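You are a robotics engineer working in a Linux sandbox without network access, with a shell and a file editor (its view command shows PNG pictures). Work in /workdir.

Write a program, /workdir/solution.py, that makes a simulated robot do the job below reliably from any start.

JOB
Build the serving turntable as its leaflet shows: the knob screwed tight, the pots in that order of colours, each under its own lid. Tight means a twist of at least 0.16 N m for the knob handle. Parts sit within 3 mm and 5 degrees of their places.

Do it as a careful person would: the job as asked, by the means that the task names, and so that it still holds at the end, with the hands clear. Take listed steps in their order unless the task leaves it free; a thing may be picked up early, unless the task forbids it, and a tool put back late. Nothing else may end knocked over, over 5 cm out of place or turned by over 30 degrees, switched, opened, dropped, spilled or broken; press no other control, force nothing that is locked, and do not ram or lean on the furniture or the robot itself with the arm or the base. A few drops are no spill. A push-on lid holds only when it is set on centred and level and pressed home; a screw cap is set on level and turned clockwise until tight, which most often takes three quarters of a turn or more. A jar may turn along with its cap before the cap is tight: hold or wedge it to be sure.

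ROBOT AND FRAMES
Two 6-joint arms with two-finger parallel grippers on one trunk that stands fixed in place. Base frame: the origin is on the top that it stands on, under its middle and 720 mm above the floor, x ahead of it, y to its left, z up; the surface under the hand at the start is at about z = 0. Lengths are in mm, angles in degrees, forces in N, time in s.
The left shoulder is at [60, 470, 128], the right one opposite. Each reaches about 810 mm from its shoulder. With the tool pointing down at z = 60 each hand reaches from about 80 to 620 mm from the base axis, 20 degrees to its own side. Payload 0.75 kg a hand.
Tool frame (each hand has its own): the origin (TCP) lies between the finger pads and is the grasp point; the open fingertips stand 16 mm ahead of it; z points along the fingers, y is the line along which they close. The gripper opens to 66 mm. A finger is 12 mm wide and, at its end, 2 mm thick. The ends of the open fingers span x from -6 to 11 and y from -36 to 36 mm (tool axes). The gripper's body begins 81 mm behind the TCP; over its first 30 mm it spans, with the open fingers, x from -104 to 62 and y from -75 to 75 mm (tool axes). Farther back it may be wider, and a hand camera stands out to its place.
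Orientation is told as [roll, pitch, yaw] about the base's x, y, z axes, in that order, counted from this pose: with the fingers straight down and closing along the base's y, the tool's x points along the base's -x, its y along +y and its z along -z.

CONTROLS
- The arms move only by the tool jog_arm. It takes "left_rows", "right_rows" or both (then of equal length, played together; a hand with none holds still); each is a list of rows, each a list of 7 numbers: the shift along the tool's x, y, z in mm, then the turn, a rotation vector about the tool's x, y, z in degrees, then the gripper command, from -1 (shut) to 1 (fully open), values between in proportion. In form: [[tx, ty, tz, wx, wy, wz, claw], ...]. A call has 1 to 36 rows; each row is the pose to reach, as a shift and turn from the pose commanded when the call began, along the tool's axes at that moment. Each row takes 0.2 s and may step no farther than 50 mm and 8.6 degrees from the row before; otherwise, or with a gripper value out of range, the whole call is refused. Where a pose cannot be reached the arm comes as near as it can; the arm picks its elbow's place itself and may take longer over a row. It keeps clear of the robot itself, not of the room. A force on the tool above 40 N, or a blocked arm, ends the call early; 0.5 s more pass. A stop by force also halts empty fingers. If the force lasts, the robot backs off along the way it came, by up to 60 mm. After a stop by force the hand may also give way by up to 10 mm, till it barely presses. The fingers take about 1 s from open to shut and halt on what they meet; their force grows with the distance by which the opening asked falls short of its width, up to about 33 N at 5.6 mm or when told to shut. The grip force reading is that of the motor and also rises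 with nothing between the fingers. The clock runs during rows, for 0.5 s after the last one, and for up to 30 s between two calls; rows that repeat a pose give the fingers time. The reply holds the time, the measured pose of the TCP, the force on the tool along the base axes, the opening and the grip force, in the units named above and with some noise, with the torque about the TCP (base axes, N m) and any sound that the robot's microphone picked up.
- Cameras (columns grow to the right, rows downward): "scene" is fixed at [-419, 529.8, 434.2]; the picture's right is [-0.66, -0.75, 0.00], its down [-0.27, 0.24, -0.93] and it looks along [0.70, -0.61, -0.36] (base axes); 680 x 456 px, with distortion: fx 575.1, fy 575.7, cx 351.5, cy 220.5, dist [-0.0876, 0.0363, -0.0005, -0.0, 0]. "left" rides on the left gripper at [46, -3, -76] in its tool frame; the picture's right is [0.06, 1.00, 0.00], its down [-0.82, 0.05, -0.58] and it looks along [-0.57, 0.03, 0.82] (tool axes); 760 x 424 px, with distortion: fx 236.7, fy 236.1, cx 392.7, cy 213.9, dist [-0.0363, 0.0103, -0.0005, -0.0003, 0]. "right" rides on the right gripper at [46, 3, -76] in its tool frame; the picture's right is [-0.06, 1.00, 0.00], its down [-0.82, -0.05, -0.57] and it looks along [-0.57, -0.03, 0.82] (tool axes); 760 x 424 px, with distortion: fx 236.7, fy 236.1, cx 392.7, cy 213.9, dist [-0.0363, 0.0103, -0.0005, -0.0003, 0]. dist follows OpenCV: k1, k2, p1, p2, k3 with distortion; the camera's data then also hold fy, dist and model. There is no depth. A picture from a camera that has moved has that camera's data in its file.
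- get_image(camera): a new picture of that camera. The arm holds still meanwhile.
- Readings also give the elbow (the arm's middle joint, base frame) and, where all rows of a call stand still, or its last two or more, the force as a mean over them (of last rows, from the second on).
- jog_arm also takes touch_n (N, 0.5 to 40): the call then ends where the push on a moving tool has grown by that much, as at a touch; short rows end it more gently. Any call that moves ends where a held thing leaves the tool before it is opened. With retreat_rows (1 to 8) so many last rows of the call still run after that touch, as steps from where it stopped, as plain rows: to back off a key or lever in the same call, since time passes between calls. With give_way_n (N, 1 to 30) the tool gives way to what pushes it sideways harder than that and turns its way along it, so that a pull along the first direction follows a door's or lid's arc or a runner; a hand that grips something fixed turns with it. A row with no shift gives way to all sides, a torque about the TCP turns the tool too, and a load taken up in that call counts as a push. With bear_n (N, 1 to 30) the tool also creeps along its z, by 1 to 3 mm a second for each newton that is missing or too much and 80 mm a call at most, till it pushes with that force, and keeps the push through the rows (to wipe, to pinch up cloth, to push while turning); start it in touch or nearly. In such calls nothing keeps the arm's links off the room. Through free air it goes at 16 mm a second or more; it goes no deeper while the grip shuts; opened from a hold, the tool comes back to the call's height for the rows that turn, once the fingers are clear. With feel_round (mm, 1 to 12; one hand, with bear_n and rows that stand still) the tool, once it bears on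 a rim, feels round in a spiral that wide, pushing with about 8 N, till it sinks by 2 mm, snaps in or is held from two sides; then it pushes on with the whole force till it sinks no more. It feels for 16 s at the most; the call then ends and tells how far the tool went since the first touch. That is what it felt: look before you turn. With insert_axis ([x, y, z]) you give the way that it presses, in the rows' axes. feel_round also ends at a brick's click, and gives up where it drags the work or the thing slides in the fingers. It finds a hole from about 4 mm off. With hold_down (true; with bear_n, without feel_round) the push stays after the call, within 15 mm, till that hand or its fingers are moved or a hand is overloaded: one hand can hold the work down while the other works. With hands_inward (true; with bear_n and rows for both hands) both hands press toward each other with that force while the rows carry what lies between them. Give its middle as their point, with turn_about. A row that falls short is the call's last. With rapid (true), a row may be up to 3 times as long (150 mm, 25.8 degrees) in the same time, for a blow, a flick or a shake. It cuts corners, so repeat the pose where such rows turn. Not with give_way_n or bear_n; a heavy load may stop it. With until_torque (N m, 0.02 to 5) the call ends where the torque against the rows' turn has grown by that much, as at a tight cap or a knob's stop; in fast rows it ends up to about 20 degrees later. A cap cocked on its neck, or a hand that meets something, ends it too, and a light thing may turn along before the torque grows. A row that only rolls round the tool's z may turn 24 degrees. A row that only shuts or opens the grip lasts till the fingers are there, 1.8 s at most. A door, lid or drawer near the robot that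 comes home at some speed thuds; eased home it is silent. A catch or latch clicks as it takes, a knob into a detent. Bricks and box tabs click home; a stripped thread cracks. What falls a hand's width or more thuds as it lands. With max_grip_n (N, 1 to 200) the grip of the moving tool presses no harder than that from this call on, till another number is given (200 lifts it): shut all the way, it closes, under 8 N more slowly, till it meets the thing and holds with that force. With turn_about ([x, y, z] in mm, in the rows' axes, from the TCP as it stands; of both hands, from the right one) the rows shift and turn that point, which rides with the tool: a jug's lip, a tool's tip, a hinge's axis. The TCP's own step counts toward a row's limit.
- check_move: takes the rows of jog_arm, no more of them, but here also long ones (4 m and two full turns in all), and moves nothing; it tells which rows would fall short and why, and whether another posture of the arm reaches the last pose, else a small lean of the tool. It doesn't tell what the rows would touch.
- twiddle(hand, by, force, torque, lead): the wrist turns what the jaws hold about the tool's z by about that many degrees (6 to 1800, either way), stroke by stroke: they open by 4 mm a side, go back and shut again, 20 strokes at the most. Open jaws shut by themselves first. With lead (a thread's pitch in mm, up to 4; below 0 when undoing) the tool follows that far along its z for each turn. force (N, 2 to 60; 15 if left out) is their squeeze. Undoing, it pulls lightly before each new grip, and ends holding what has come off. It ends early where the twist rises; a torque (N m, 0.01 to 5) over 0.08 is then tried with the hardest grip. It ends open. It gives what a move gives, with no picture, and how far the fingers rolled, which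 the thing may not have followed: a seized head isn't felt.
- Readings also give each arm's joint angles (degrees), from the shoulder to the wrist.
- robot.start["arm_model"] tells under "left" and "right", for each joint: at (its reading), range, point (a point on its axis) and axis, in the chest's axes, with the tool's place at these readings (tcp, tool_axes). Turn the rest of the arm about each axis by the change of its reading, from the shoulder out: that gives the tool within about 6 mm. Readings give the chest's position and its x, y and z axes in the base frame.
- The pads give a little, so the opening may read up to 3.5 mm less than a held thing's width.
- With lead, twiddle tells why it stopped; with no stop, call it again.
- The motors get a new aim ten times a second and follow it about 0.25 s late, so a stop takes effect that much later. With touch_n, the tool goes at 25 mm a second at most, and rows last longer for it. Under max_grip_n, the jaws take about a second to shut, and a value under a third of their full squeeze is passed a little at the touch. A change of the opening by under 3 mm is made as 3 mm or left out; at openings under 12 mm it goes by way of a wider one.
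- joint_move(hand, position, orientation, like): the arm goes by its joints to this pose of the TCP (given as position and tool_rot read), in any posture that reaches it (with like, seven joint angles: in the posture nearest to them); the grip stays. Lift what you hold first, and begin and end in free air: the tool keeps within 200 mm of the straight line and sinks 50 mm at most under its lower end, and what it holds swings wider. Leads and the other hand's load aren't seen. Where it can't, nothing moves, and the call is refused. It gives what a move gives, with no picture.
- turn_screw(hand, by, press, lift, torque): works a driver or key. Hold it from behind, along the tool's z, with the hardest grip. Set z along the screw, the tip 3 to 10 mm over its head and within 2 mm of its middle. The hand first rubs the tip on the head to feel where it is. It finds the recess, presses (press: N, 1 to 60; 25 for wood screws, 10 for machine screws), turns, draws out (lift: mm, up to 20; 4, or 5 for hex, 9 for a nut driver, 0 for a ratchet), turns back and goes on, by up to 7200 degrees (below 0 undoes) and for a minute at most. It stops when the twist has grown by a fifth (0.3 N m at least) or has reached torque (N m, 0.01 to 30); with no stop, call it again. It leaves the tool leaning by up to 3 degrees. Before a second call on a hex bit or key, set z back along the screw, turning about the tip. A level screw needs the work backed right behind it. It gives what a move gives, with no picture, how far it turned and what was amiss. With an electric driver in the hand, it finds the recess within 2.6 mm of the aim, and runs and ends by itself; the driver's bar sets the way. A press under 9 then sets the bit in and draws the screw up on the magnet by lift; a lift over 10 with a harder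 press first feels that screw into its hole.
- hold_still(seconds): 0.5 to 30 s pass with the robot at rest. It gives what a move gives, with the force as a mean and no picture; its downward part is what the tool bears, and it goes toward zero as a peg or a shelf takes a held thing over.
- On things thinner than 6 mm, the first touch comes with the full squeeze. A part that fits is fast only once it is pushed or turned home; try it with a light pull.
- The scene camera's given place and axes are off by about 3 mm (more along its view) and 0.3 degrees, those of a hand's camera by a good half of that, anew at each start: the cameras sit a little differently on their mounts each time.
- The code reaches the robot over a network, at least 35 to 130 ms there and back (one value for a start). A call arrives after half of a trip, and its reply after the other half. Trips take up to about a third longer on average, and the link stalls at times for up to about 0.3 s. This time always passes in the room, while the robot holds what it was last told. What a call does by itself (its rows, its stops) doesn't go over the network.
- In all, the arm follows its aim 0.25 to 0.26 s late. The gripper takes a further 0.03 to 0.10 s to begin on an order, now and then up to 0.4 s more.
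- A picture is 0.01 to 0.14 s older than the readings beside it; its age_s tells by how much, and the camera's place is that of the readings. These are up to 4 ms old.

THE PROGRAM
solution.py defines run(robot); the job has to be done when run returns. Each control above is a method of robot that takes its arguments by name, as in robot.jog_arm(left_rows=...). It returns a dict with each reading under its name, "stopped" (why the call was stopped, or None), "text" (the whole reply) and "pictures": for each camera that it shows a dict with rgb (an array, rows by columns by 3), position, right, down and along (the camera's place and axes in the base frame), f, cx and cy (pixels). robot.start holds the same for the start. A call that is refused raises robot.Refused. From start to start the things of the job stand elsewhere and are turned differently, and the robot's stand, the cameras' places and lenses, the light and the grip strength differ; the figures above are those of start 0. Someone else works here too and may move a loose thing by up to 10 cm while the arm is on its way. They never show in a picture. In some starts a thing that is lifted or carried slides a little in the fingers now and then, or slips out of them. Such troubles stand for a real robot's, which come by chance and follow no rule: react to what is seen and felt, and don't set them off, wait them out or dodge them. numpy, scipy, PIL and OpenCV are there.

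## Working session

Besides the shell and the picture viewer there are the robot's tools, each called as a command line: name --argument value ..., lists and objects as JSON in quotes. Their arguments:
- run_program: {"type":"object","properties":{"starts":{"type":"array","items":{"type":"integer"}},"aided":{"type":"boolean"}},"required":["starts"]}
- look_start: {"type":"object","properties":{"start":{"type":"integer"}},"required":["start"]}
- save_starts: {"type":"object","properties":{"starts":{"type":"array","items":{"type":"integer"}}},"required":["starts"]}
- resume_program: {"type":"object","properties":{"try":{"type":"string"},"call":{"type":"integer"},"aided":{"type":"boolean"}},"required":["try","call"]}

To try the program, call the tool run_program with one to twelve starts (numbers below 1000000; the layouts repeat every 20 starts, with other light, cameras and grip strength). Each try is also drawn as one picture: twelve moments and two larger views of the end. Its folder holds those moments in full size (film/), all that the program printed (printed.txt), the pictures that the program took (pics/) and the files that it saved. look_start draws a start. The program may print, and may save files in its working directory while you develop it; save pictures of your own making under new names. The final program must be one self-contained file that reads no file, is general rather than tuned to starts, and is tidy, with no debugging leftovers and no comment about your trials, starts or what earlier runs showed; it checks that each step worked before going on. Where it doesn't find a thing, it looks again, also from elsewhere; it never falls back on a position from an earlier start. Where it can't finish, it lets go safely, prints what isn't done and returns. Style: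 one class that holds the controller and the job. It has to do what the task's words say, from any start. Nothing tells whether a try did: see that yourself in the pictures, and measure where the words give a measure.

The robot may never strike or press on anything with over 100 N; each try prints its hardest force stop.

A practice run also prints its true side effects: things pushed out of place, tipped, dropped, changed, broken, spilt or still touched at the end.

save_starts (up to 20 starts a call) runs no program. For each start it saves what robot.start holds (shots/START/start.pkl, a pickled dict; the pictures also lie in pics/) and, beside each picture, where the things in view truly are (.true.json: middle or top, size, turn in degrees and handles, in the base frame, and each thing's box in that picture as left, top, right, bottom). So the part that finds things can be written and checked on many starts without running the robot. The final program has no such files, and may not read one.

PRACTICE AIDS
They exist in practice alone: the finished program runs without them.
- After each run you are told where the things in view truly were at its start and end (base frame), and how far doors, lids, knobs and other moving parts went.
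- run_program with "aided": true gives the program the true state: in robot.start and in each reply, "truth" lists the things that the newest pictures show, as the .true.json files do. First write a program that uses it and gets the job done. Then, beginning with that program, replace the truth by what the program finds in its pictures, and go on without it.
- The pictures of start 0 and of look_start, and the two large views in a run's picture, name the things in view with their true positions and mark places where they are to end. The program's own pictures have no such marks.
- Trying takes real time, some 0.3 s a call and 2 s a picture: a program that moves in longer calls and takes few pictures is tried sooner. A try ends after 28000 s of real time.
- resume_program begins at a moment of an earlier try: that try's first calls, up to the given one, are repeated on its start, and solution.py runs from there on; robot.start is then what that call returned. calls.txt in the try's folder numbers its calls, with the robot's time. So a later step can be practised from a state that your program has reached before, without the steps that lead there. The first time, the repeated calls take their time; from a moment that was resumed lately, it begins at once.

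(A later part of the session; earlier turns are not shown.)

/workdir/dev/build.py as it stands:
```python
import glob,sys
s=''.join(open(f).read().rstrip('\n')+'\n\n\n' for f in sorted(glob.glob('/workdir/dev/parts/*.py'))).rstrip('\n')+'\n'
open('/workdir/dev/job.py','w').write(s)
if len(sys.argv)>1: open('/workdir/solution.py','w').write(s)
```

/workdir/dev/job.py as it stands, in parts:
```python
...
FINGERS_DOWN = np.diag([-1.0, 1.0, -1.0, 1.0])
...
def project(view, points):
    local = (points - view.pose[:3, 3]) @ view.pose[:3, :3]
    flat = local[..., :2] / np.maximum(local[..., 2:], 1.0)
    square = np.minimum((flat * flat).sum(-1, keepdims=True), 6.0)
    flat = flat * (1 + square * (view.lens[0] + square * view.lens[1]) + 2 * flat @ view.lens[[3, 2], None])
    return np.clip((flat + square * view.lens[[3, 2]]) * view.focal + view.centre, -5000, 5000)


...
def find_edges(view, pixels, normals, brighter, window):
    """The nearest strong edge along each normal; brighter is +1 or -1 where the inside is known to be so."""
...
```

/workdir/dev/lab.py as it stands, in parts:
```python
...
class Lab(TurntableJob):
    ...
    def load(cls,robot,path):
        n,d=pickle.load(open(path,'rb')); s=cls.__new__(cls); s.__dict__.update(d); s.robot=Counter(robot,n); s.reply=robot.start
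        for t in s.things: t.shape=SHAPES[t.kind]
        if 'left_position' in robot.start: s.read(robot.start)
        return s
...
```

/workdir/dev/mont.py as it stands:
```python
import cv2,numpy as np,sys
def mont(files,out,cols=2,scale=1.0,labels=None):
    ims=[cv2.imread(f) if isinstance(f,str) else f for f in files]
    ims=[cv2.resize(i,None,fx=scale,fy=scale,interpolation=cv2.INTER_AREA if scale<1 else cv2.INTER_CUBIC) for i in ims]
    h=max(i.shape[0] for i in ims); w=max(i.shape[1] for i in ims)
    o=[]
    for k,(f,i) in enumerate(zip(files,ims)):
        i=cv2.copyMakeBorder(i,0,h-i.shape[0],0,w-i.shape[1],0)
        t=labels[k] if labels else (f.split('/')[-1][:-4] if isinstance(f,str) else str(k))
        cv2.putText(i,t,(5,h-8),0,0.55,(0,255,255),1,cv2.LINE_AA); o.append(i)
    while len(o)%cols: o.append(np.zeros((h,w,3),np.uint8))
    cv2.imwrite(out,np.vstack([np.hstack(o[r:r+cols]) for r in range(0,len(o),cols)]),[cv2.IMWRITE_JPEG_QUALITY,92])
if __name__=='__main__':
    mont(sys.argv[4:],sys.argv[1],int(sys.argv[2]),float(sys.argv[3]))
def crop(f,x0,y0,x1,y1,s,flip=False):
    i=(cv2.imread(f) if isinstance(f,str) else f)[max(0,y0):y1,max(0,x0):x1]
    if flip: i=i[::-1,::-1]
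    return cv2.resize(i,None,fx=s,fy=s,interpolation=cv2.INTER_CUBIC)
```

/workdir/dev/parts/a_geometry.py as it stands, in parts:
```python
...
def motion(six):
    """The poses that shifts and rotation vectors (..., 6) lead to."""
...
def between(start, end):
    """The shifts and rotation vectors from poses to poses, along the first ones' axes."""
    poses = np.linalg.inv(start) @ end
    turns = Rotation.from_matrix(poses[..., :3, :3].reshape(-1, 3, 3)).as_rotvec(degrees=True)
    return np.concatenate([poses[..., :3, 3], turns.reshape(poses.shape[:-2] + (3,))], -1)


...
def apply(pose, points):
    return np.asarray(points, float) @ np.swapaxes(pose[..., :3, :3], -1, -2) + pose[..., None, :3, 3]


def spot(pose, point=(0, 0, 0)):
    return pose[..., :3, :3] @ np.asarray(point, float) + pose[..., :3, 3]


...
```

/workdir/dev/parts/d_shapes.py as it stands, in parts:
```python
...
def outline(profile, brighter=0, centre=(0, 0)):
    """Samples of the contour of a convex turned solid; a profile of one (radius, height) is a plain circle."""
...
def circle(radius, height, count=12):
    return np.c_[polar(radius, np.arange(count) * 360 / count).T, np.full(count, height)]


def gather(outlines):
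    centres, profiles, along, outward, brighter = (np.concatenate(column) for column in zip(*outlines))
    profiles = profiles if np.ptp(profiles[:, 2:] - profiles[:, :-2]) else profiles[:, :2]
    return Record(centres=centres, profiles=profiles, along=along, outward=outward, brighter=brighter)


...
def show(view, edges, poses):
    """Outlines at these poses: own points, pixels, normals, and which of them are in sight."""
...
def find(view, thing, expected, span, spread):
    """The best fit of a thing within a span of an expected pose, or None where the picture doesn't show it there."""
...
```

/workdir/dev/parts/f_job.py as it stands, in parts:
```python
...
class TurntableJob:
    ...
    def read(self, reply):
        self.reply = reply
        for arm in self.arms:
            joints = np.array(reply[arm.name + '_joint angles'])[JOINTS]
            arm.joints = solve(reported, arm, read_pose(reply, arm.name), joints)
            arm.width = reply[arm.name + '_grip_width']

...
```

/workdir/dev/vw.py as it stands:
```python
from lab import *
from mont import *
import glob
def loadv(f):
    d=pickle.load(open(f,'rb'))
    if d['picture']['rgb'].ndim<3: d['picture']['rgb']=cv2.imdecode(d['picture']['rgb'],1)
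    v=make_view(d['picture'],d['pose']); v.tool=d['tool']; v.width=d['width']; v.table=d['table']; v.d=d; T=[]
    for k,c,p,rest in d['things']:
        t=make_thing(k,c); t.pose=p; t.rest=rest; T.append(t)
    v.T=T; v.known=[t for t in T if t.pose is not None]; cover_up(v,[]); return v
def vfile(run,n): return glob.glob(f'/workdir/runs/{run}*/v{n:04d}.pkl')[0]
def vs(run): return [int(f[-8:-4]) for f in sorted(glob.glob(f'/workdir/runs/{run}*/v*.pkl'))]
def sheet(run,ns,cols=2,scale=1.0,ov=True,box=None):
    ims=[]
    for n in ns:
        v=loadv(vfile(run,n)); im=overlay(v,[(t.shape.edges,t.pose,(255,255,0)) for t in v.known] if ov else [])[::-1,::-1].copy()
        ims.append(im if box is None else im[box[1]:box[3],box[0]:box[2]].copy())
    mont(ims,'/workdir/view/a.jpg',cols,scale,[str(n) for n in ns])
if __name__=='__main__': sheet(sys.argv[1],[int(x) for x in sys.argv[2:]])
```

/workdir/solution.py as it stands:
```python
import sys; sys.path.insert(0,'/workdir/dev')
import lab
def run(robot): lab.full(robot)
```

```bash
cd /workdir; grep -n "=== STEP" runs/020_start19/log.txt | head -20; awk '/shut on knob/{f=1} f{print; n++} n>42{exit}' runs/020_start19/log.txt | grep -v "see .* none" | grep -v " look " | cut -c1-200; cat dev/k1.py dev/k2.py dev/p1.py
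```

```text
1:=== STEP 0 placed 0 real 0
231:=== STEP 62 placed 1 real 87
248:=== STEP 83 placed 2 real 110
265:=== STEP 102 placed 3 real 136
282:=== STEP 120 placed 4 real 159
298:=== STEP 134 placed 5 real 180
313:=== STEP 147 placed 6 real 198
345:=== STEP 176 placed 7 real 238
352:=== STEP 186 placed 7 real 261
380:=== STEP 223 placed 7 real 362
[189|302s] shut on knob lean 0 j6 1 in tool [-0.2 -0.   0.1]
[190|303s]   width 30.4
[192|305s]   grip knob [ 1.1  0.1  2.3  0.7 -2.5 -0. ] seen 0.71 sup 0.87 like 0.59 w 30.4
[194|310s]   grip knob [ 1.4 -0.7 -0.8 -0.8 -1.8  0. ] seen 0.67 sup 0.76 like 0.45 w 30.4
[194|310s]   see platter [353.3 -13.9  41.4] seen 0.47 sup 0.81 like 0.56 tilt 0.2 d=[ 0.   0.  -0.6]
[201|318s] insert knob at [352.9 -13.6 152.5] err [-0.9 -0.8 15.9] rot [-0.   0.2  0. ] w 30.4 F [-3.2, -6.7, -1.1] T [-0.01, 0.01, 0.02]
[202|319s]     down at [353.  -12.9 149.7] err [-0.8 -0.  13.1] rot [-0.  -0.5  0. ] w 30.4 F [7.0, 11.4, 7.0] T [-0.22, 0.14, 0.01]
[203|327s]     spiral at [355.2 -12.7 149.3] err [ 1.4  0.1 12.8] rot [-0.1 -0.2 -0.3] w 30.4 F [-9.8, -13.2, -0.1] T [0.1, -0.02, -0.02]
[204|334s]     spiral at [355.7 -11.7 149.1] err [ 1.9  1.1 12.6] rot [-0.  -0.2 -0.1] w 30.4 F [-8.3, -12.7, 1.4] T [0.1, -0.02, 0.03]
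[204|334s]   inserted False
[206|337s]   grip knob [ 0.6  0.1  1.3  0.1 -1.2 -0. ] seen 0.67 sup 0.70 like 0.47 w 30.4
[206|337s]   see platter [353.5 -13.9  41.7] seen 0.46 sup 0.82 like 0.61 tilt 0.1 d=[ 0.2 -0.  -0.3]
[213|345s] insert knob at [355.3 -13.  153.1] err [ 0.3  0.5 17.9] rot [ 0.3  0.2 -0.2] w 30.4 F [1.5, 4.0, -1.8] T [0.04, -0.08, -0.02]
[214|346s]     down at [354.8 -14.  149.5] err [-0.2 -0.6 14.2] rot [-0.5 -0.7 -0.1] w 30.4 F [7.3, 12.9, 6.3] T [-0.17, 0.14, 0.01]
[215|354s]     spiral at [356.8 -13.1 148.8] err [ 1.8  0.3 13.5] rot [-0.3 -0.2 -0. ] w 30.4 F [-7.7, -12.7, 1.3] T [0.05, 0.0, 0.01]
[216|361s]     spiral at [355.1 -13.3 143.8] err [0.1 0.1 8.6] rot [ 0.4  0.6 -0.4] w 30.4 F [-12.4, -20.2, -2.2] T [0.14, -0.02, 0.06]
[216|361s]   inserted True
  [217] jog_arm STOP stopped in row 13 (right hand): the held thing left the tool; the commanded pose is now the measured one
[220|372s]   roll True j6 135 at [349.5  -9.5 147. ]  w 0.0 F [3.7, 5.5, 0.7] T [-0.07, -0.01, 0.02]
[221|378s] SETBACK the thread of the knob has not taken
=== STEP 223 placed 7 real 362
[225|388s]   see blue pot [ 491.5 -172.7   -0.2] seen 0.84 sup 0.89 like 0.82 tilt 0.2 d=[-0.3 -2.2 -0.2]
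[225|388s]   see white pot [ 420.4 -166.9   -0.4] seen 0.36 sup 0.84 like 0.75 tilt 0.1 d=[ 1.4  1.4 -0.4]
[225|388s]   FIND knob [ 445.3 -174.3   -0. ] seen 0.17 sup 0.62 like 0.41 tilt 0.0
[227|391s]   see red pot [ 396.3 -282.2    0. ] seen 0.79 sup 0.75 like 0.65 tilt 0.1 d=[-0.1  1.1  0. ]
[227|391s]   see yellow pot [ 344.2 -149.3   -0.2] seen 0.52 sup 0.91 like 0.66 tilt 0.0 d=[ 0.7  1.  -0.2]
from vw import *
ims=[]
for n in (355,365,376,380,386,436):
    v=loadv(vfile('014',n)); k=[t for t in v.T if t.kind=='knob'][0]
    p=project(v,apply(k.pose,[(0,0,30)]))[0].astype(int)
    sk=apply(k.pose,k.shape.skin); print(n,(sample(v.shades,project(v,sk))-v.table).mean(0).round(2).tolist(), spot(k.pose), between(v.tool,k.pose))
    im=v.picture['rgb'][...,::-1][p[1]-70:p[1]+70,p[0]-70:p[0]+70]
    im=cv2.resize(im,None,fx=3.5,fy=3.5,interpolation=cv2.INTER_CUBIC)
    for r,z in ((16,35),(16,46),(11,0),(11,8)):
        for q in (project(v,apply(k.pose,circle(r,z,40)))-p+70.5)*3.5: cv2.circle(im,tuple(q.astype(int).tolist()),1,(255,255,0),-1)
    ims.append(im[::-1,::-1].copy())
mont(ims,'/workdir/view/a.jpg',3,1.0,['']*6)
from vw import *
import job
for n in (460,506):
    v=loadv(vfile('017',n)); k=[t for t in v.T if t.kind=='knob'][0]; print(spot(k.pose),k.colour,k.pose[:3,2])
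    cover_up(v,[t for t in v.known if t is not k])
    print(likeness(v,k.colour,apply(k.pose,k.shape.skin)),likeness(v,k.colour,apply(k.pose,k.shape.around)),(sample(v.shades,project(v,apply(k.pose,k.shape.skin)))-v.table).mean(0).round(2).tolist())
    r=fit(v,k.shape.edges,k.pose,(3,3,6,.5,.5,5),(5,3,2,2)); print(spot(r.pose),r.seen,r.support)
sheet('017',[460,506])
from vw import *
run='020_start0'
names=['rim','bore','hub','wellout','wellin','tops']
for n in [n for n in vs(run) if n>360 and n<580][::3]:
    v=loadv(vfile(run,n)); P=v.T[2]
    if apart(v.tool,P.pose)>150: continue
    pots=[(t,l) for t,l in zip(v.T[3:8],v.T[8:13]) if t.rest[2,3]>5]
    rims=[spot(np.linalg.inv(P.pose)@t.pose,(0,0,42+2*(l.rest[2,3]>5))) for t,l in pots]
    cover_up(v,[t for t in v.known if t is not P]); sh=platter_shape(rims)
    r=fit(v,sh.edges,P.pose,(50,50,1.5,.3,.3,20),(5,3,2,2))
    occ=lambda w: any(np.hypot(*(np.array(w)-q[:2]))<10 for q in rims)
    G={'rim':[outline([(115,1),(115,8.2)])],'hub':[outline([(18.9,44)])],'outF':[outline([(32.9,17.7)],1,w) for w in WELLS if not occ(w)],'inF':[outline([(29,17.7)],-1,w) for w in WELLS if not occ(w)],
       'outO':[outline([(32.9,17.7)],1,w) for w in WELLS if occ(w)],'inO':[outline([(29,17.7)],-1,w) for w in WELLS if occ(w)],'tops':[outline([(28,z)],0,(x,y)) for x,y,z in rims]}
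    out=[]
    for k,g in G.items():
        if not g: continue
        e=gather(g); _,px,nm,seen=show(v,e,r.pose); m,f=find_edges(v,px,nm,e.brighter,2); d=((m-px)*nm).sum(1)
        out.append(f'{k} {(seen&f&(abs(d)<0.9)).sum()}/{seen.sum()}'+(f'({np.median(d[seen&f]):+.1f})' if (seen&f).any() else ''))
    sk=apply(r.pose,sh.skin); px=project(v,sk); s=in_sight(v,sk,px)
    print(n,f'{r.support:.2f}',' '.join(out),np.median((sample(v.shades,px)-v.table)[s],0).astype(float).round(2).tolist())
```

```bash
cd /workdir/dev; python build.py; cat > k3.py <<'E'
from vw import *
ims=[]
for run,n in (('020_start0',260),('020_start0',264),('020_start0',266),('020_start0',282),('020_start19',192),('020_start19',194)):
    v=loadv(vfile(run,n)); k=[t for t in v.T if t.kind=='knob'][0]
    p=project(v,apply(k.pose,[(0,0,30)]))[0].astype(int)
    print(n, between(v.tool,k.pose@np.linalg.inv(FINGERS_DOWN)))
    im=v.picture['rgb'][...,::-1][p[1]-60:p[1]+60,p[0]-60:p[0]+60]
    im=cv2.resize(im,None,fx=4.5,fy=4.5,interpolation=cv2.INTER_CUBIC)
    for r,z in ((15.8,46),(12.5,0),(12.5,10)):
        for q in (project(v,apply(k.pose,circle(r,z,40)))-p+60.5)*4.5: cv2.circle(im,tuple(q.astype(int).tolist()),1,(255,255,0),-1)
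    ims.append(im[::-1,::-1].copy())
mont(ims,'/workdir/view/a.jpg',3,1.0,['']*6)
E
python k3.py
```

```text
260 [-1.3 -0.3 82.6 -0.   0.2 -3.8]
264 [ 0.2  0.  51.8  0.1  0.2 -4. ]
266 [-0.7  0.5 49.5 -0.9 -2.2 -4. ]
282 [-1.4  0.6 49.3 -1.1 -3.7 -4. ]
192 [ 0.   0.  51.1  0.1  0.2 15.1]
194 [-1.  -0.2 48.7 -0.3 -2.4 15.1]
```

View /workdir/view/a.jpg

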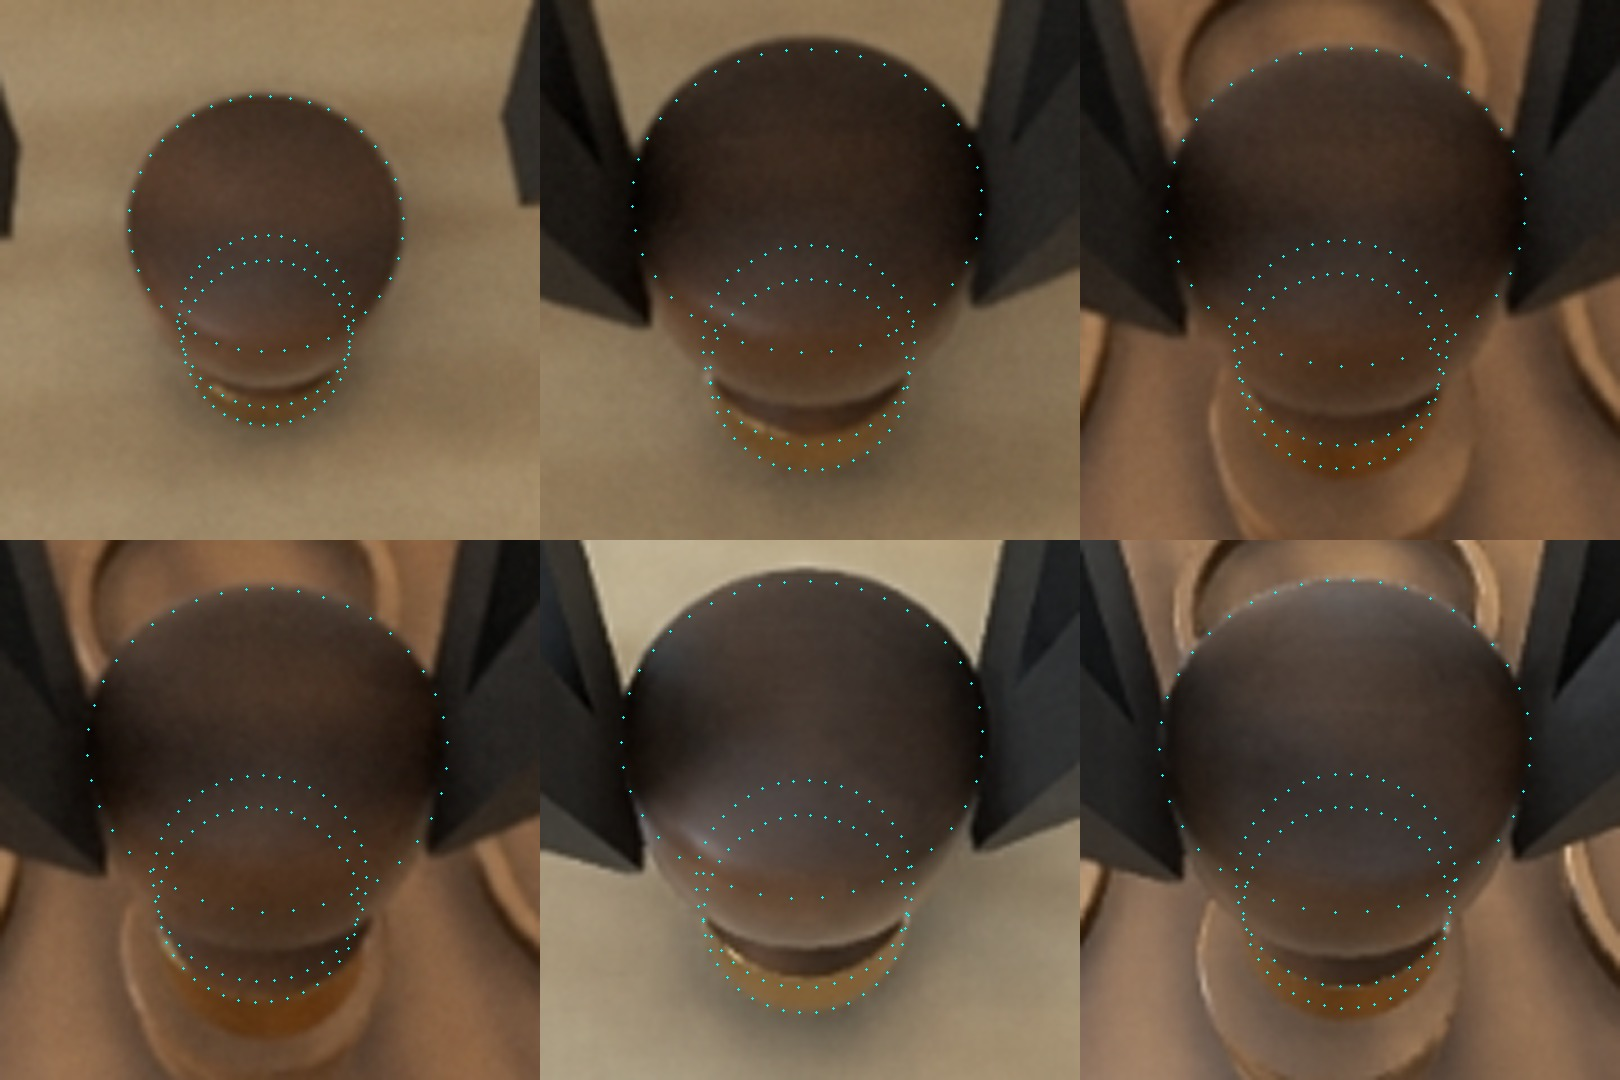

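```bash
cd /workdir/dev; python - <<'E'
import json,glob
f=glob.glob('/workdir/shots/0/**/*scene*.true.json',recursive=True)[0]
d=json.load(open(f)); 
for t in (d if isinstance(d,list) else d.get('things',d)):
    if 'knob' in str(t): print(t)
E
cat > k4.py <<'E'
from vw import *
import scipy.optimize as so
D=[]
for f in sorted(glob.glob('/workdir/runs/0[12][0-9]_start*/v*.pkl')):
    d=pickle.load(open(f,'rb'))
    if 'things' not in d: continue
    k=[t for t in d['things'] if t[0]=='knob']
    if not k or k[0][2] is None: continue
    P=k[0][2]; dist=np.linalg.norm(spot(d['pose'])-spot(P,(0,0,45)))
    held=d.get('held')=='knob'
    if dist<190 and P[2,3]<20 and (held or P[2,3]<1): D.append((f,held,dist))
print(len(D),[(f[14:17],f[-8:-4],h,int(x)) for f,h,x in D])
pickle.dump(D,open('kD.pkl','wb'))
E
python k4.py
```

```text
10 [('014', '0355', False, 114), ('014', '0365', True, 83), ('016', '0355', False, 114), ('016', '0365', True, 83), ('017', '0506', False, 169), ('020', '0258', False, 125), ('020', '0260', False, 126), ('020', '0264', True, 97), ('020', '0188', False, 122), ('020', '0192', True, 94)]
```

```bash
cd /workdir/dev; python - <<'E'
import json,glob
f=glob.glob('/workdir/shots/0/**/*.true.json',recursive=True)
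for g in f:
    s=open(g).read()
    i=s.find('knob')
    if i>0: print(s[i-30:i+300].replace('\n','').replace('  ','')); break
E
cat > k5.py <<'E'
from vw import *
import scipy.optimize as so
D=pickle.load(open('kD.pkl','rb'))
use=[D[i] for i in (0,5,6,7,8,9)]+[D[1]]
V=[]
for f,held,_ in use:
    v=loadv(f); k=[t for t in v.T if t.kind=='knob'][0]; V.append((v,k.pose,held))
def head(q): # radius at bottom, its height, widest radius, its height, dome height, dome exponent radius
    rb,zb,rw,zw,rt,zt=q
    return [(rb,zb),(rw,zw),(rt,zt)]
def foot(q):
    o=outline([(q,0)],0); return o
def res(x,marks=None,win=3):
    q=x[:6]; out=[]; M=[]
    for i,(v,P,held) in enumerate(V):
        P=P@motion([x[7+2*i],x[8+2*i],0,0,0,0])
        e=gather([outline(head(q),-1),foot(x[6])])
        loc,px,nm,seen=show(v,e,P)
        n=len(px)//2
        eye=spot(np.linalg.inv(P)@v.pose); 
        front=(e.outward[:,:2]@eye[:2])/np.linalg.norm(eye[:2])>0.55
        seen[n:]&=front[n:]
        if marks is None:
            m,fd=find_edges(v,px,nm,e.brighter,win); M.append((m,fd&seen))
        else:
            m,ok=marks[i]; out.append((((m-px)*nm).sum(1))[ok])
    return M if marks is None else np.concatenate(out+[ (x[7:])/0.7, (x[:7]-x0[:7])/np.array([2,3,1,4,3,3,1])*0.3])
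x0=np.r_[12.5,29,15.8,46,13,52,12.5,np.zeros(2*len(V))]; x=x0.copy()
for w in (5,4,3,3):
    M=res(x,win=w); x=so.least_squares(res,x,args=(M,),loss='soft_l1',f_scale=0.4).x
    print(x.round(2).tolist(), np.median(np.abs(res(x,M))), sum(m[1].sum() for m in M))
ims=[]
for i,(v,P,held) in enumerate(V[:6]):
    P=P@motion([x[7+2*i],x[8+2*i],0,0,0,0]); e=gather([outline(head(x[:6]),-1),foot(x[6])]); loc,px,nm,seen=show(v,e,P)
    p=project(v,apply(P,[(0,0,30)]))[0].astype(int)
    im=cv2.resize(v.picture['rgb'][...,::-1][p[1]-55:p[1]+55,p[0]-55:p[0]+55],None,fx=4,fy=4,interpolation=cv2.INTER_CUBIC)
    for q,s in zip((px-p+55.5)*4,M[i][1]): cv2.circle(im,tuple(q.astype(int).tolist()),1,(255,255,0) if s else (0,0,255),-1)
    ims.append(im[::-1,::-1].copy())
mont(ims,'/workdir/view/a.jpg',3,1.0,['']*6)
E
python k5.py
```

```text
[13.23, 29.22, 15.83, 46.36, 14.47, 49.28, 12.41, 0.86, -1.3, 0.36, -0.79, -0.22, 0.16, 0.01, -0.05, -0.09, -0.09, 0.15, -0.03, -1.17, -0.61] 0.20123544478559477 161
[13.65, 30.36, 15.84, 45.86, 15.2, 48.08, 12.4, 1.05, -1.36, 0.46, -0.11, -0.2, 0.15, 0.05, -0.01, -0.14, -0.13, 0.21, -0.14, -1.41, -0.26] 0.2228433002381303 172
[13.76, 30.65, 15.85, 45.67, 15.29, 47.95, 12.37, 1.04, -1.32, 0.54, 0.12, -0.19, 0.18, 0.03, -0.05, -0.17, -0.15, 0.2, -0.09, -1.47, -0.12] 0.20896115000175017 169
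[13.7, 30.48, 15.86, 45.77, 15.32, 47.92, 12.38, 1.02, -1.32, 0.37, 0.22, -0.21, 0.18, 0.05, -0.12, -0.2, -0.15, 0.17, -0.07, -1.47, -0.1] 0.22118216371628435 168
```

View /workdir/view/a.jpg

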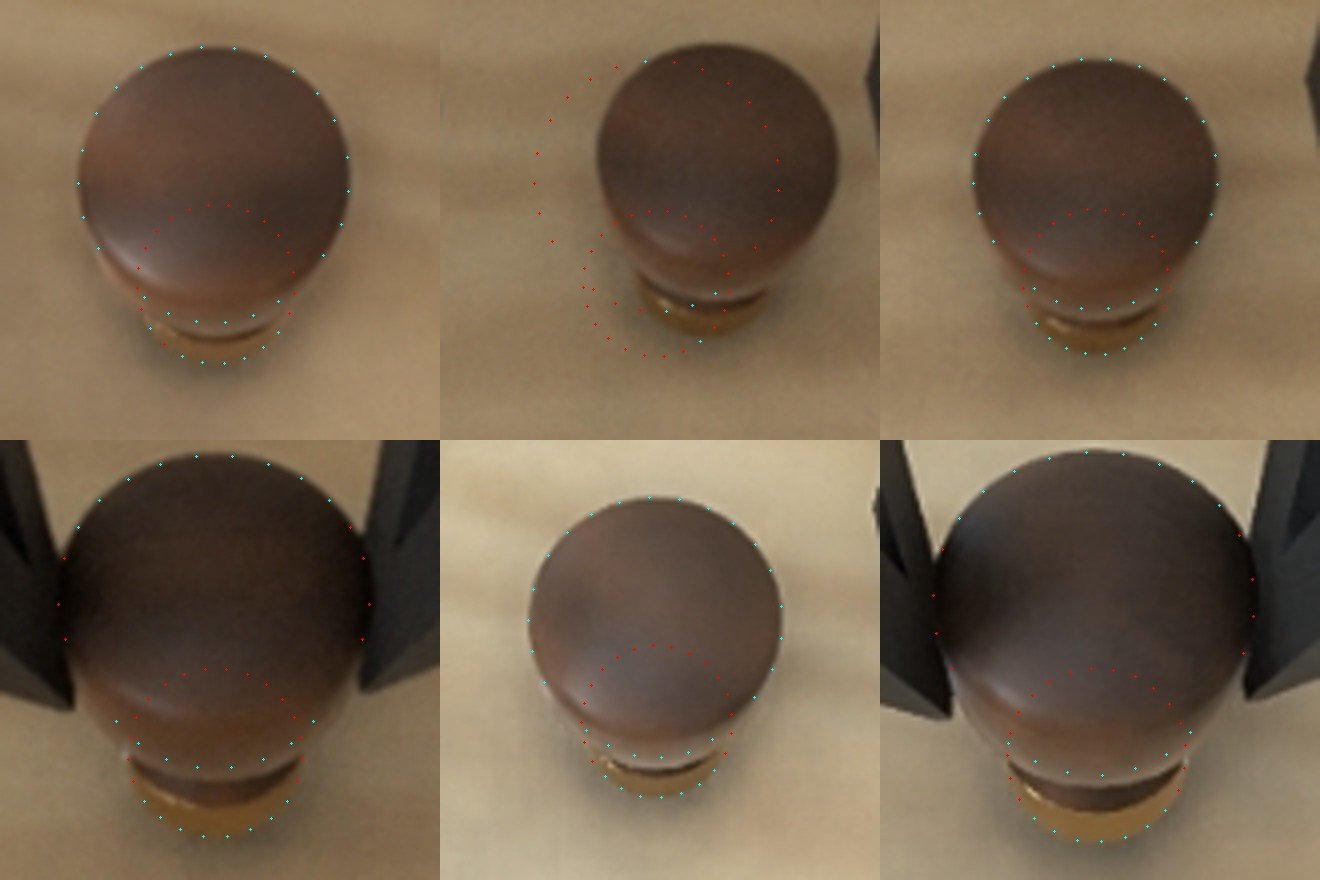

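```bash
cd /workdir/dev; sed -i 's/use=\[D\[i\] for i in (0,5,6,7,8,9)\]+\[D\[1\]\]/use=[D[i] for i in (0,6,7,8,9,1)]/; s/outline(head(q),-1)/outline(head(q),0)/; s/x0=np.r_\[12.5,29,15.8,46,13,52,12.5/x0=np.r_[13.7,25,15.85,45.8,15.3,48,12.4/; s/for w in (5,4,3,3)/for w in (3,2,2,2)/' k5.py
sed -i 's/^D=pickle/import job\n_o=job.outline\ndef outline(p,b=0):\n    p=np.array(p,float); c=48; o=np.c_[polar(1,np.arange(c)*360\/c).T,np.zeros(c)]\n    return (np.zeros((c,2)),np.tile(np.resize(p,(16,2)),(c,1,1)),np.cross((0,0,1),o),o,np.full(c,b))\nD=pickle/' k5.py; python k5.py
```

```text
[13.68, 25.84, 15.78, 46.15, 15.47, 47.68, 12.39, 0.58, -1.2, -0.36, 0.17, 0.07, -0.01, -0.35, -0.14, 0.29, -0.11, -1.2, -0.18] 0.23723534506845118 315
[13.56, 25.06, 15.77, 46.11, 15.51, 47.56, 12.42, 0.86, -1.4, -0.31, 0.18, 0.17, -0.06, -0.32, -0.16, 0.36, -0.12, -1.28, -0.13] 0.22668917371572236 320
[13.64, 25.25, 15.77, 46.06, 15.54, 47.49, 12.42, 0.91, -1.39, -0.3, 0.19, 0.21, -0.08, -0.31, -0.17, 0.38, -0.11, -1.25, -0.17] 0.22644814260354673 320
[13.51, 24.69, 15.78, 46.04, 15.54, 47.44, 12.45, 0.91, -1.39, -0.28, 0.17, 0.24, -0.07, -0.29, -0.17, 0.4, -0.08, -1.19, -0.17] 0.2164527677427808 320
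```

View /workdir/view/a.jpg

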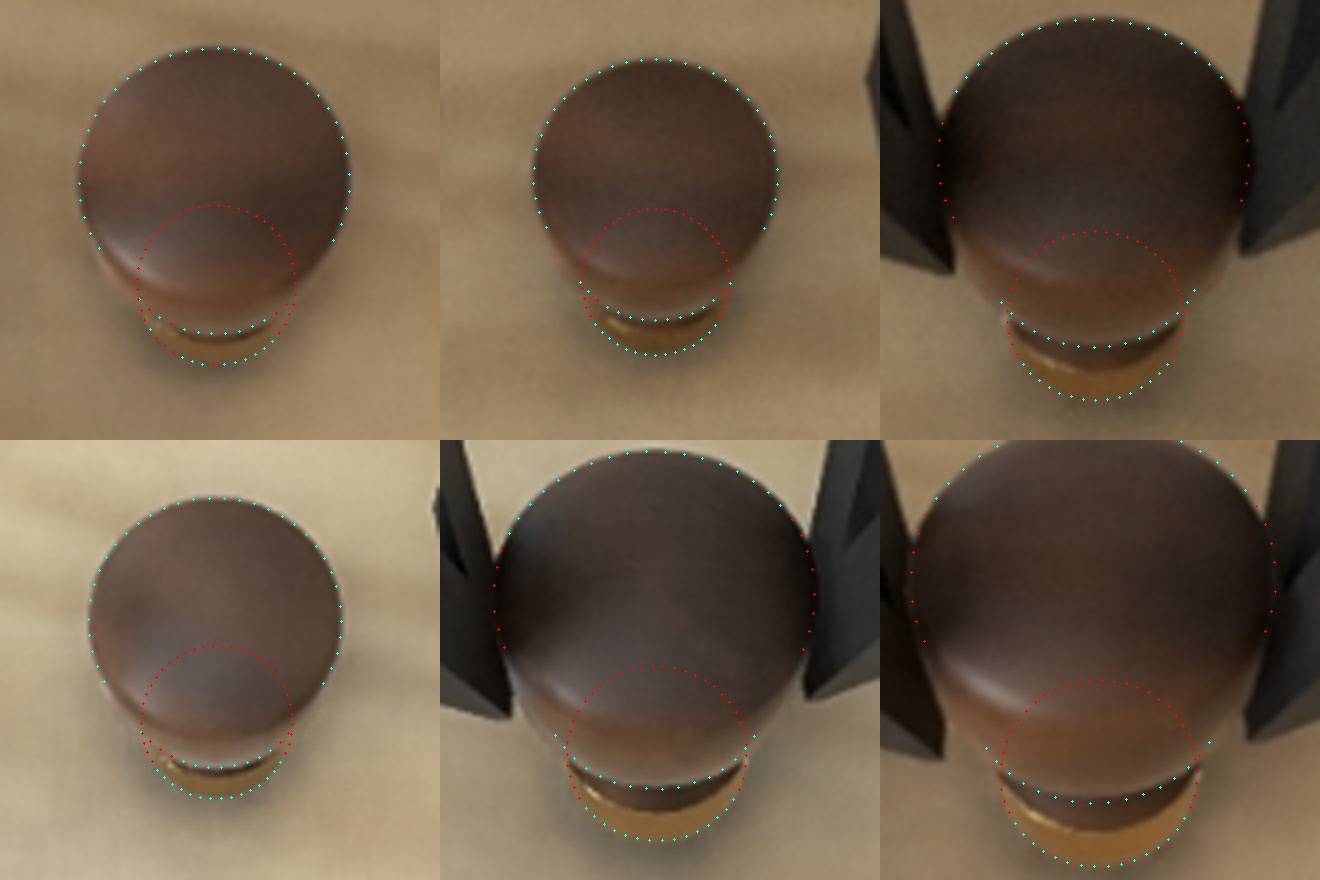

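```bash
cd /workdir; awk '/=== STEP 97/,/=== STEP 255/' runs/020_start0/log.txt | grep -E "ball|STEP|SETB|platter|base" | grep -v FIND | grep -v "^{" | cut -c1-150 | awk '!/see ball none/ || n++<14' | head -120
```

```text
=== STEP 97 placed 1 real 139
[99|177s]   see ball [153.4 127.1   8.7] seen 1.00 sup 0.68 like 0.87 tilt 0.0 d=[-0.6  1.9 -2.3]
[99|177s]   see ball [149.8 179.6   9.5] seen 1.00 sup 0.76 like 0.86 tilt 0.0 d=[ 0.1 -1.5 -1.5]
[99|177s]   see ball [145.7 229.3  10.9] seen 1.00 sup 0.57 like 0.81 tilt 0.0 d=[-1.2 -4.1 -0.1]
[100|180s] shut on ball lean 10 j6 -3 in tool [ 4.8 -0.4 12.6]
[103|183s]   grip ball [ 0.  -0.8 -1.  -1.1  0.2 -0. ] seen 0.67 sup 0.81 like 0.58 w 18.2
[105|187s]   grip ball [-0.1 -0.3  0.9 -0.3  0.3 -0. ] seen 0.67 sup 0.70 like 0.52 w 18.2
[105|187s]   see base [351.9 -85.2   0.5] seen 0.45 sup 0.93 like 0.41 tilt 0.3 d=[-0.5 -0.2  0.5]
[108|192s] insert ball at [ 424.1 -112.3   52.3] err [0.2 0.1 6.8] rot [ 0.1  0.2 -0.1] w 18.2 F [-1.6, -1.5, -3.9] T [0.1, -0.1, 0.05]
[111|195s]   see base [351.9 -85.    0.6] seen 0.30 sup 0.76 like 0.43 tilt 0.3 d=[-0.   0.2  0.6]
[111|195s]   see ball [ 420.8 -113.6   25.9] seen 1.00 sup 0.68 like 0.82 tilt 1.0 d=[-0.5 -0.1  3.9]
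=== STEP 111 placed 2 real 160
[114|203s]   see ball [151.3 179.2  10. ] seen 1.00 sup 0.83 like 0.89 tilt 0.0 d=[ 1.5 -0.4 -1. ]
[114|203s]   see ball none
[114|203s]   see ball none
[118|208s] shut on ball lean 30 j6 0 in tool [ 6.6  0.1 12.1]
[121|211s]   grip ball [-0.1  1.1  0.4  0.4 -0.1  0. ] seen 0.71 sup 0.72 like 0.52 w 18.2
[123|216s]   grip ball [ 0.1 -0.7 -0.4 -0.   0.2  0. ] seen 0.71 sup 0.87 like 0.45 w 18.2
[123|216s]   see base [353.4 -85.2  -0.8] seen 0.17 sup 0.80 like 0.65 tilt 0.1 d=[ 1.5 -0.2 -0.8]
[130|224s] insert ball at [ 292.7 -132.3   52.4] err [-1.1 -1.3  6.6] rot [0.5 0.1 0. ] w 18.2 F [4.1, -13.3, -1.2] T [0.17, 0.08, 0.02]
[133|227s]   see base [352.4 -84.2   1. ] seen 0.24 sup 0.76 like 0.50 tilt 0.3 d=[-1.   0.9  1. ]
[133|227s]   see ball [ 293.2 -131.8   21.6] seen 1.00 sup 0.79 like 0.88 tilt 2.2 d=[ 0.1 -1.7 -0.4]
=== STEP 133 placed 3 real 190
[135|232s]   see ball [147.5 230.7   9.7] seen 1.00 sup 0.79 like 0.88 tilt 0.0 d=[ 1.8  1.4 -1.3]
[135|232s]   see ball none
[135|232s]   see ball none
[136|235s] shut on ball lean 20 j6 -0 in tool [ 5.3 -0.  10.9]
[137|236s] SETBACK the ball was not gripped
=== STEP 139 placed 3 real 200
[141|243s]   see base [353.7 -86.5  -0.9] seen 0.58 sup 0.83 like 0.59 tilt 0.2 d=[ 1.2 -2.3 -0.9]
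[141|243s]   see platter none
[141|243s]   see ball [140.1 282.2  11.4] seen 1.00 sup 0.79 like 0.73 tilt 0.0 d=[-2.8 -2.3  0.4]
[141|243s]   see ball none
[143|245s]   see base [354.3 -87.1  -0.8] seen 0.57 sup 0.80 like 0.58 tilt 0.1 d=[ 0.6 -0.6 -0.8]
[143|245s]   see platter none
[143|245s]   see ball [144.9 232.4  10.6] seen 1.00 sup 0.72 like 0.82 tilt 0.0 d=[ 0.3 -0.3 -0.4]
[143|245s]   see ball [140.5 282.9  10.6] seen 1.00 sup 0.60 like 0.77 tilt 0.0 d=[ 0.4  0.7 -0.4]
[143|245s]   see ball none
[145|249s]   see ball [146.6 232.8  10.7] seen 1.00 sup 0.64 like 0.88 tilt 0.0 d=[ 1.7  0.4 -0.3]
[145|249s]   see ball [142.6 283.1  11.3] seen 0.33 sup 0.76 like 0.64 tilt 0.0 d=[2.1 0.2 0.3]
[145|249s]   see ball none
[152|257s] shut on ball lean 20 j6 -59 in tool [ 6.9 -0.5 12.3]
[155|260s]   grip ball [ 0.2 -0.3  0.3  0.  -0.6  0. ] seen 0.67 sup 0.81 like 0.59 w 18.2
[157|265s]   grip ball [-0.   0.6  0.6  1.   0.1  0. ] seen 0.67 sup 0.81 like 0.49 w 18.2
[157|265s]   see base [352.2 -84.7   0.8] seen 0.27 sup 0.75 like 0.56 tilt 0.3 d=[-2.1  2.4  0.8]
[164|273s] insert ball at [413.2 -40.5  49.9] err [0.5 0.4 4.7] rot [-0.2  0.1 -0.3] w 18.2 F [-7.1, 11.0, 4.6] T [0.07, -0.02, -0.01]
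[167|276s]   see base [352.1 -84.9   0.9] seen 0.20 sup 0.73 like 0.52 tilt 0.3 d=[-0.1 -0.2  0.9]
[167|276s]   see ball [411.4 -39.9  21.9] seen 1.00 sup 0.76 like 0.84 tilt 0.6 d=[-0.2 -0.7 -0.1]
=== STEP 167 placed 4 real 234
[169|281s]   see ball [140.  282.6  10.7] seen 1.00 sup 0.68 like 0.88 tilt 0.0 d=[-2.6 -0.5 -0.3]
[169|281s]   see ball [136.4 334.1  10.1] seen 1.00 sup 0.68 like 0.86 tilt 0.0 d=[-2.6 -2.2 -0.9]
[170|283s] shut on ball lean 0 j6 1 in tool [ 2.8 -0.7 12.2]
[173|286s]   grip ball [ 0.6 -1.  -2.4 -0.  -0.3  0. ] seen 0.62 sup 0.63 like 0.67 w 18.2
[175|291s]   grip ball [-0.3  0.3  1.7 -0.4 -0.6 -0. ] seen 0.62 sup 0.86 like 0.57 w 18.2
[175|291s]   see base [352.4 -84.8   0.4] seen 0.28 sup 0.77 like 0.56 tilt 0.0 d=[0.3 0.1 0.4]
[179|296s] insert ball at [285.1 -57.8  52.8] err [0.8 0.2 8. ] rot [-0.2 -0.3  0.1] w 18.2 F [3.7, -8.8, -1.9] T [-0.01, 0.01, 0.0]
[182|299s]   see base [352.3 -84.9   0.7] seen 0.32 sup 0.79 like 0.60 tilt 0.1 d=[-0.1 -0.1  0.7]
[182|299s]   see ball [283.9 -58.3  15.8] seen 1.00 sup 0.79 like 0.86 tilt 1.1 d=[ 0.8 -2.3 -6.2]
=== STEP 182 placed 5 real 257
[184|304s]   see ball [136.1 334.5  10.6] seen 1.00 sup 0.72 like 0.88 tilt 0.0 d=[-0.3  0.4 -0.4]
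[189|311s] shut on ball lean 0 j6 1 in tool [ 3.4  0.1 12.4]
[192|314s]   grip ball [ 0.1  0.  -0.9  0.6  0.1  0. ] seen 0.58 sup 0.73 like 0.65 w 18.2
[194|319s]   grip ball [ 0.1  0.3  0.9  0.7 -0.5 -0. ] seen 0.62 sup 0.80 like 0.61 w 18.2
[194|319s]   see base [352.2 -85.    0.4] seen 0.18 sup 0.70 like 0.53 tilt 0.3 d=[-0.2 -0.1  0.4]
[201|328s] insert ball at [344.7 -13.1  51.4] err [0.8 0.2 6.9] rot [-0.2 -0.   0. ] w 18.2 F [7.3, -11.6, -1.8] T [0.16, 0.11, 0.04]
[204|331s]   see base [352.3 -84.9   0.6] seen 0.22 sup 0.71 like 0.59 tilt 0.3 d=[0.1 0.1 0.6]
[204|331s]   see ball [342.2 -10.6  22.9] seen 1.00 sup 0.83 like 0.85 tilt 1.1 d=[-0.3 -0.1  0.9]
=== STEP 204 placed 6 real 287
[206|334s]   see base [352.4 -84.8  -0. ] seen 0.20 sup 0.83 like 0.63 tilt 0.1 d=[ 0.1  0.1 -0. ]
[207|334s]   see base [352.4 -84.8   0. ] seen 0.20 sup 0.84 like 0.63 tilt 0.1 d=[-0.  0.  0.]
[207|334s]   see ball none
[207|334s]   see ball none
[207|334s]   see ball [ 425.7 -116.2   17.9] seen 1.00 sup 0.79 like 0.87 tilt 0.7 d=[ 4.  -2.7 -4.1]
[207|334s]   see ball [282.8 -54.4  25.3] seen 0.42 sup 0.80 like 0.70 tilt 0.3 d=[-0.3  1.6  3.3]
[207|334s]   see ball [ 363.3 -162.7   19.9] seen 1.00 sup 0.64 like 0.86 tilt 0.5 d=[ 1.1 -3.6 -2.1]
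[207|334s]   see ball [340.9 -10.3  23.2] seen 1.00 sup 0.72 like 0.84 tilt 0.3 d=[-1.7  0.2  1.2]
[209|336s]   see base [352.1 -85.2   0.3] seen 0.21 sup 0.83 like 0.65 tilt 0.1 d=[-0.3 -0.4  0.3]
[209|336s]   see ball none
[209|336s]   see ball none
[209|336s]   see ball [ 419.1 -109.9   25.1] seen 1.00 sup 0.53 like 0.87 tilt 0.8 d=[-2.3  4.1  3.1]
[211|340s]   see base [352.1 -85.1   0.4] seen 0.30 sup 0.89 like 0.59 tilt 0.0 d=[-0.1  0.1  0.4]
[211|340s]   see ball none
[211|340s]   see ball [411.3 -39.3  20.6] seen 1.00 sup 0.64 like 0.87 tilt 1.2 d=[-0.3  0.1 -1.4]
[211|340s]   see ball [ 422.6 -114.9   20.8] seen 1.00 sup 0.83 like 0.88 tilt 0.9 d=[ 1.2 -1.1 -1.2]
[213|345s]   see base [351.9 -84.7   0.7] seen 0.27 sup 0.89 like 0.63 tilt 0.1 d=[-0.2  0.4  0.7]
[213|345s]   see ball [ 292.5 -129.    24.4] seen 1.00 sup 0.72 like 0.84 tilt 1.3 d=[0.1 1.3 2.4]
[215|350s]   see platter none
[218|353s]   see platter none
[218|353s] SETBACK the platter is not where it was
=== STEP 219 placed 6 real 306
[221|358s]   see base none
[221|358s]   see platter none
[223|360s]   see base none
[223|360s]   see platter [325.8 258.9   0.1] seen 0.83 sup 0.86 like 0.63 tilt 0.1 d=[-0.1  0.1  0.1]
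[225|364s]   see base [352.4 -85.1   0.4] seen 0.26 sup 0.89 like 0.58 tilt 0.1 d=[ 0.5 -0.4  0.4]
[226|364s]   see base [352.4 -85.1   0.2] seen 0.27 sup 0.89 like 0.58 tilt 0.2 d=[ 0.  -0.   0.2]
[226|364s]   see ball [ 293.8 -132.7   20.3] seen 0.62 sup 0.80 like 0.83 tilt 0.8 d=[ 0.9 -1.9 -1.7]
[226|364s]   see ball [406.5 -40.4  26.1] seen 0.79 sup 0.61 like 0.72 tilt 0.8 d=[-5.4 -0.9  4.1]
[226|364s]   see ball [ 417.2 -104.2   25.2] seen 1.00 sup 0.60 like 0.65 tilt 0.1 d=[-4.5  9.6  3.2]
[226|364s]   see ball [283.5 -54.1  27.2] seen 1.00 sup 0.91 like 0.85 tilt 0.6 d=[0.4 2.3 5.2]
[226|364s]   see ball [ 364.4 -163.    19.7] seen 1.00 sup 0.68 like 0.87 tilt 0.9 d=[ 2.2 -3.6 -2.3]
[226|364s]   see ball [340.9 -10.7  24.1] seen 1.00 sup 0.68 like 0.85 tilt 0.9 d=[-1.8  0.1  2.1]
[228|366s]   see base [352.2 -85.    0.5] seen 0.27 sup 0.88 like 0.59 tilt 0.1 d=[-0.3  0.1  0.5]
[228|366s]   see ball [406.4 -40.5  26.2] seen 0.83 sup 0.71 like 0.72 tilt 0.4 d=[-5.4 -1.1  4.2]
[228|366s]   see ball [ 425.9 -111.5   19.8] seen 1.00 sup 0.53 like 0.68 tilt 0.7 d=[ 4.5  2.3 -2.2]
[230|370s]   see base [352.1 -85.2   0.7] seen 0.33 sup 0.89 like 0.59 tilt 0.1 d=[-0.1 -0.2  0.7]
[230|370s]   see ball [411.1 -39.7  22.2] seen 1.00 sup 0.72 like 0.86 tilt 0.4 d=[-0.5 -0.1  0.2]
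[230|370s]   see ball [ 423.1 -115.2   20.3] seen 1.00 sup 0.79 like 0.88 tilt 0.2 d=[ 1.8 -1.3 -1.7]
[232|375s]   see platter [326.1 260.1   0.6] seen 0.55 sup 0.77 like 0.40 tilt 0.2 d=[0.3 1.2 0.6]
[237|381s] shut on platter lean 30 j6 -2 in tool [4.6 0.1 0.6]
[240|384s]   grip platter none
[242|389s]   grip platter none
[249|397s] insert platter at [353.8 -89.6 141.4] err [-0.2 -1.2 65.6] rot [ 0.   0.2 -0.1] w 36.4 F [3.2, -7.3, -3.7] T [0.17, 0.04, 0.0]
[255|407s]   see platter [352.8 -85.   42.3] seen 0.51 sup 0.75 like 0.39 tilt 0.2 d=[-0.   0.9  0.3]
=== STEP 255 placed 7 real 360
```

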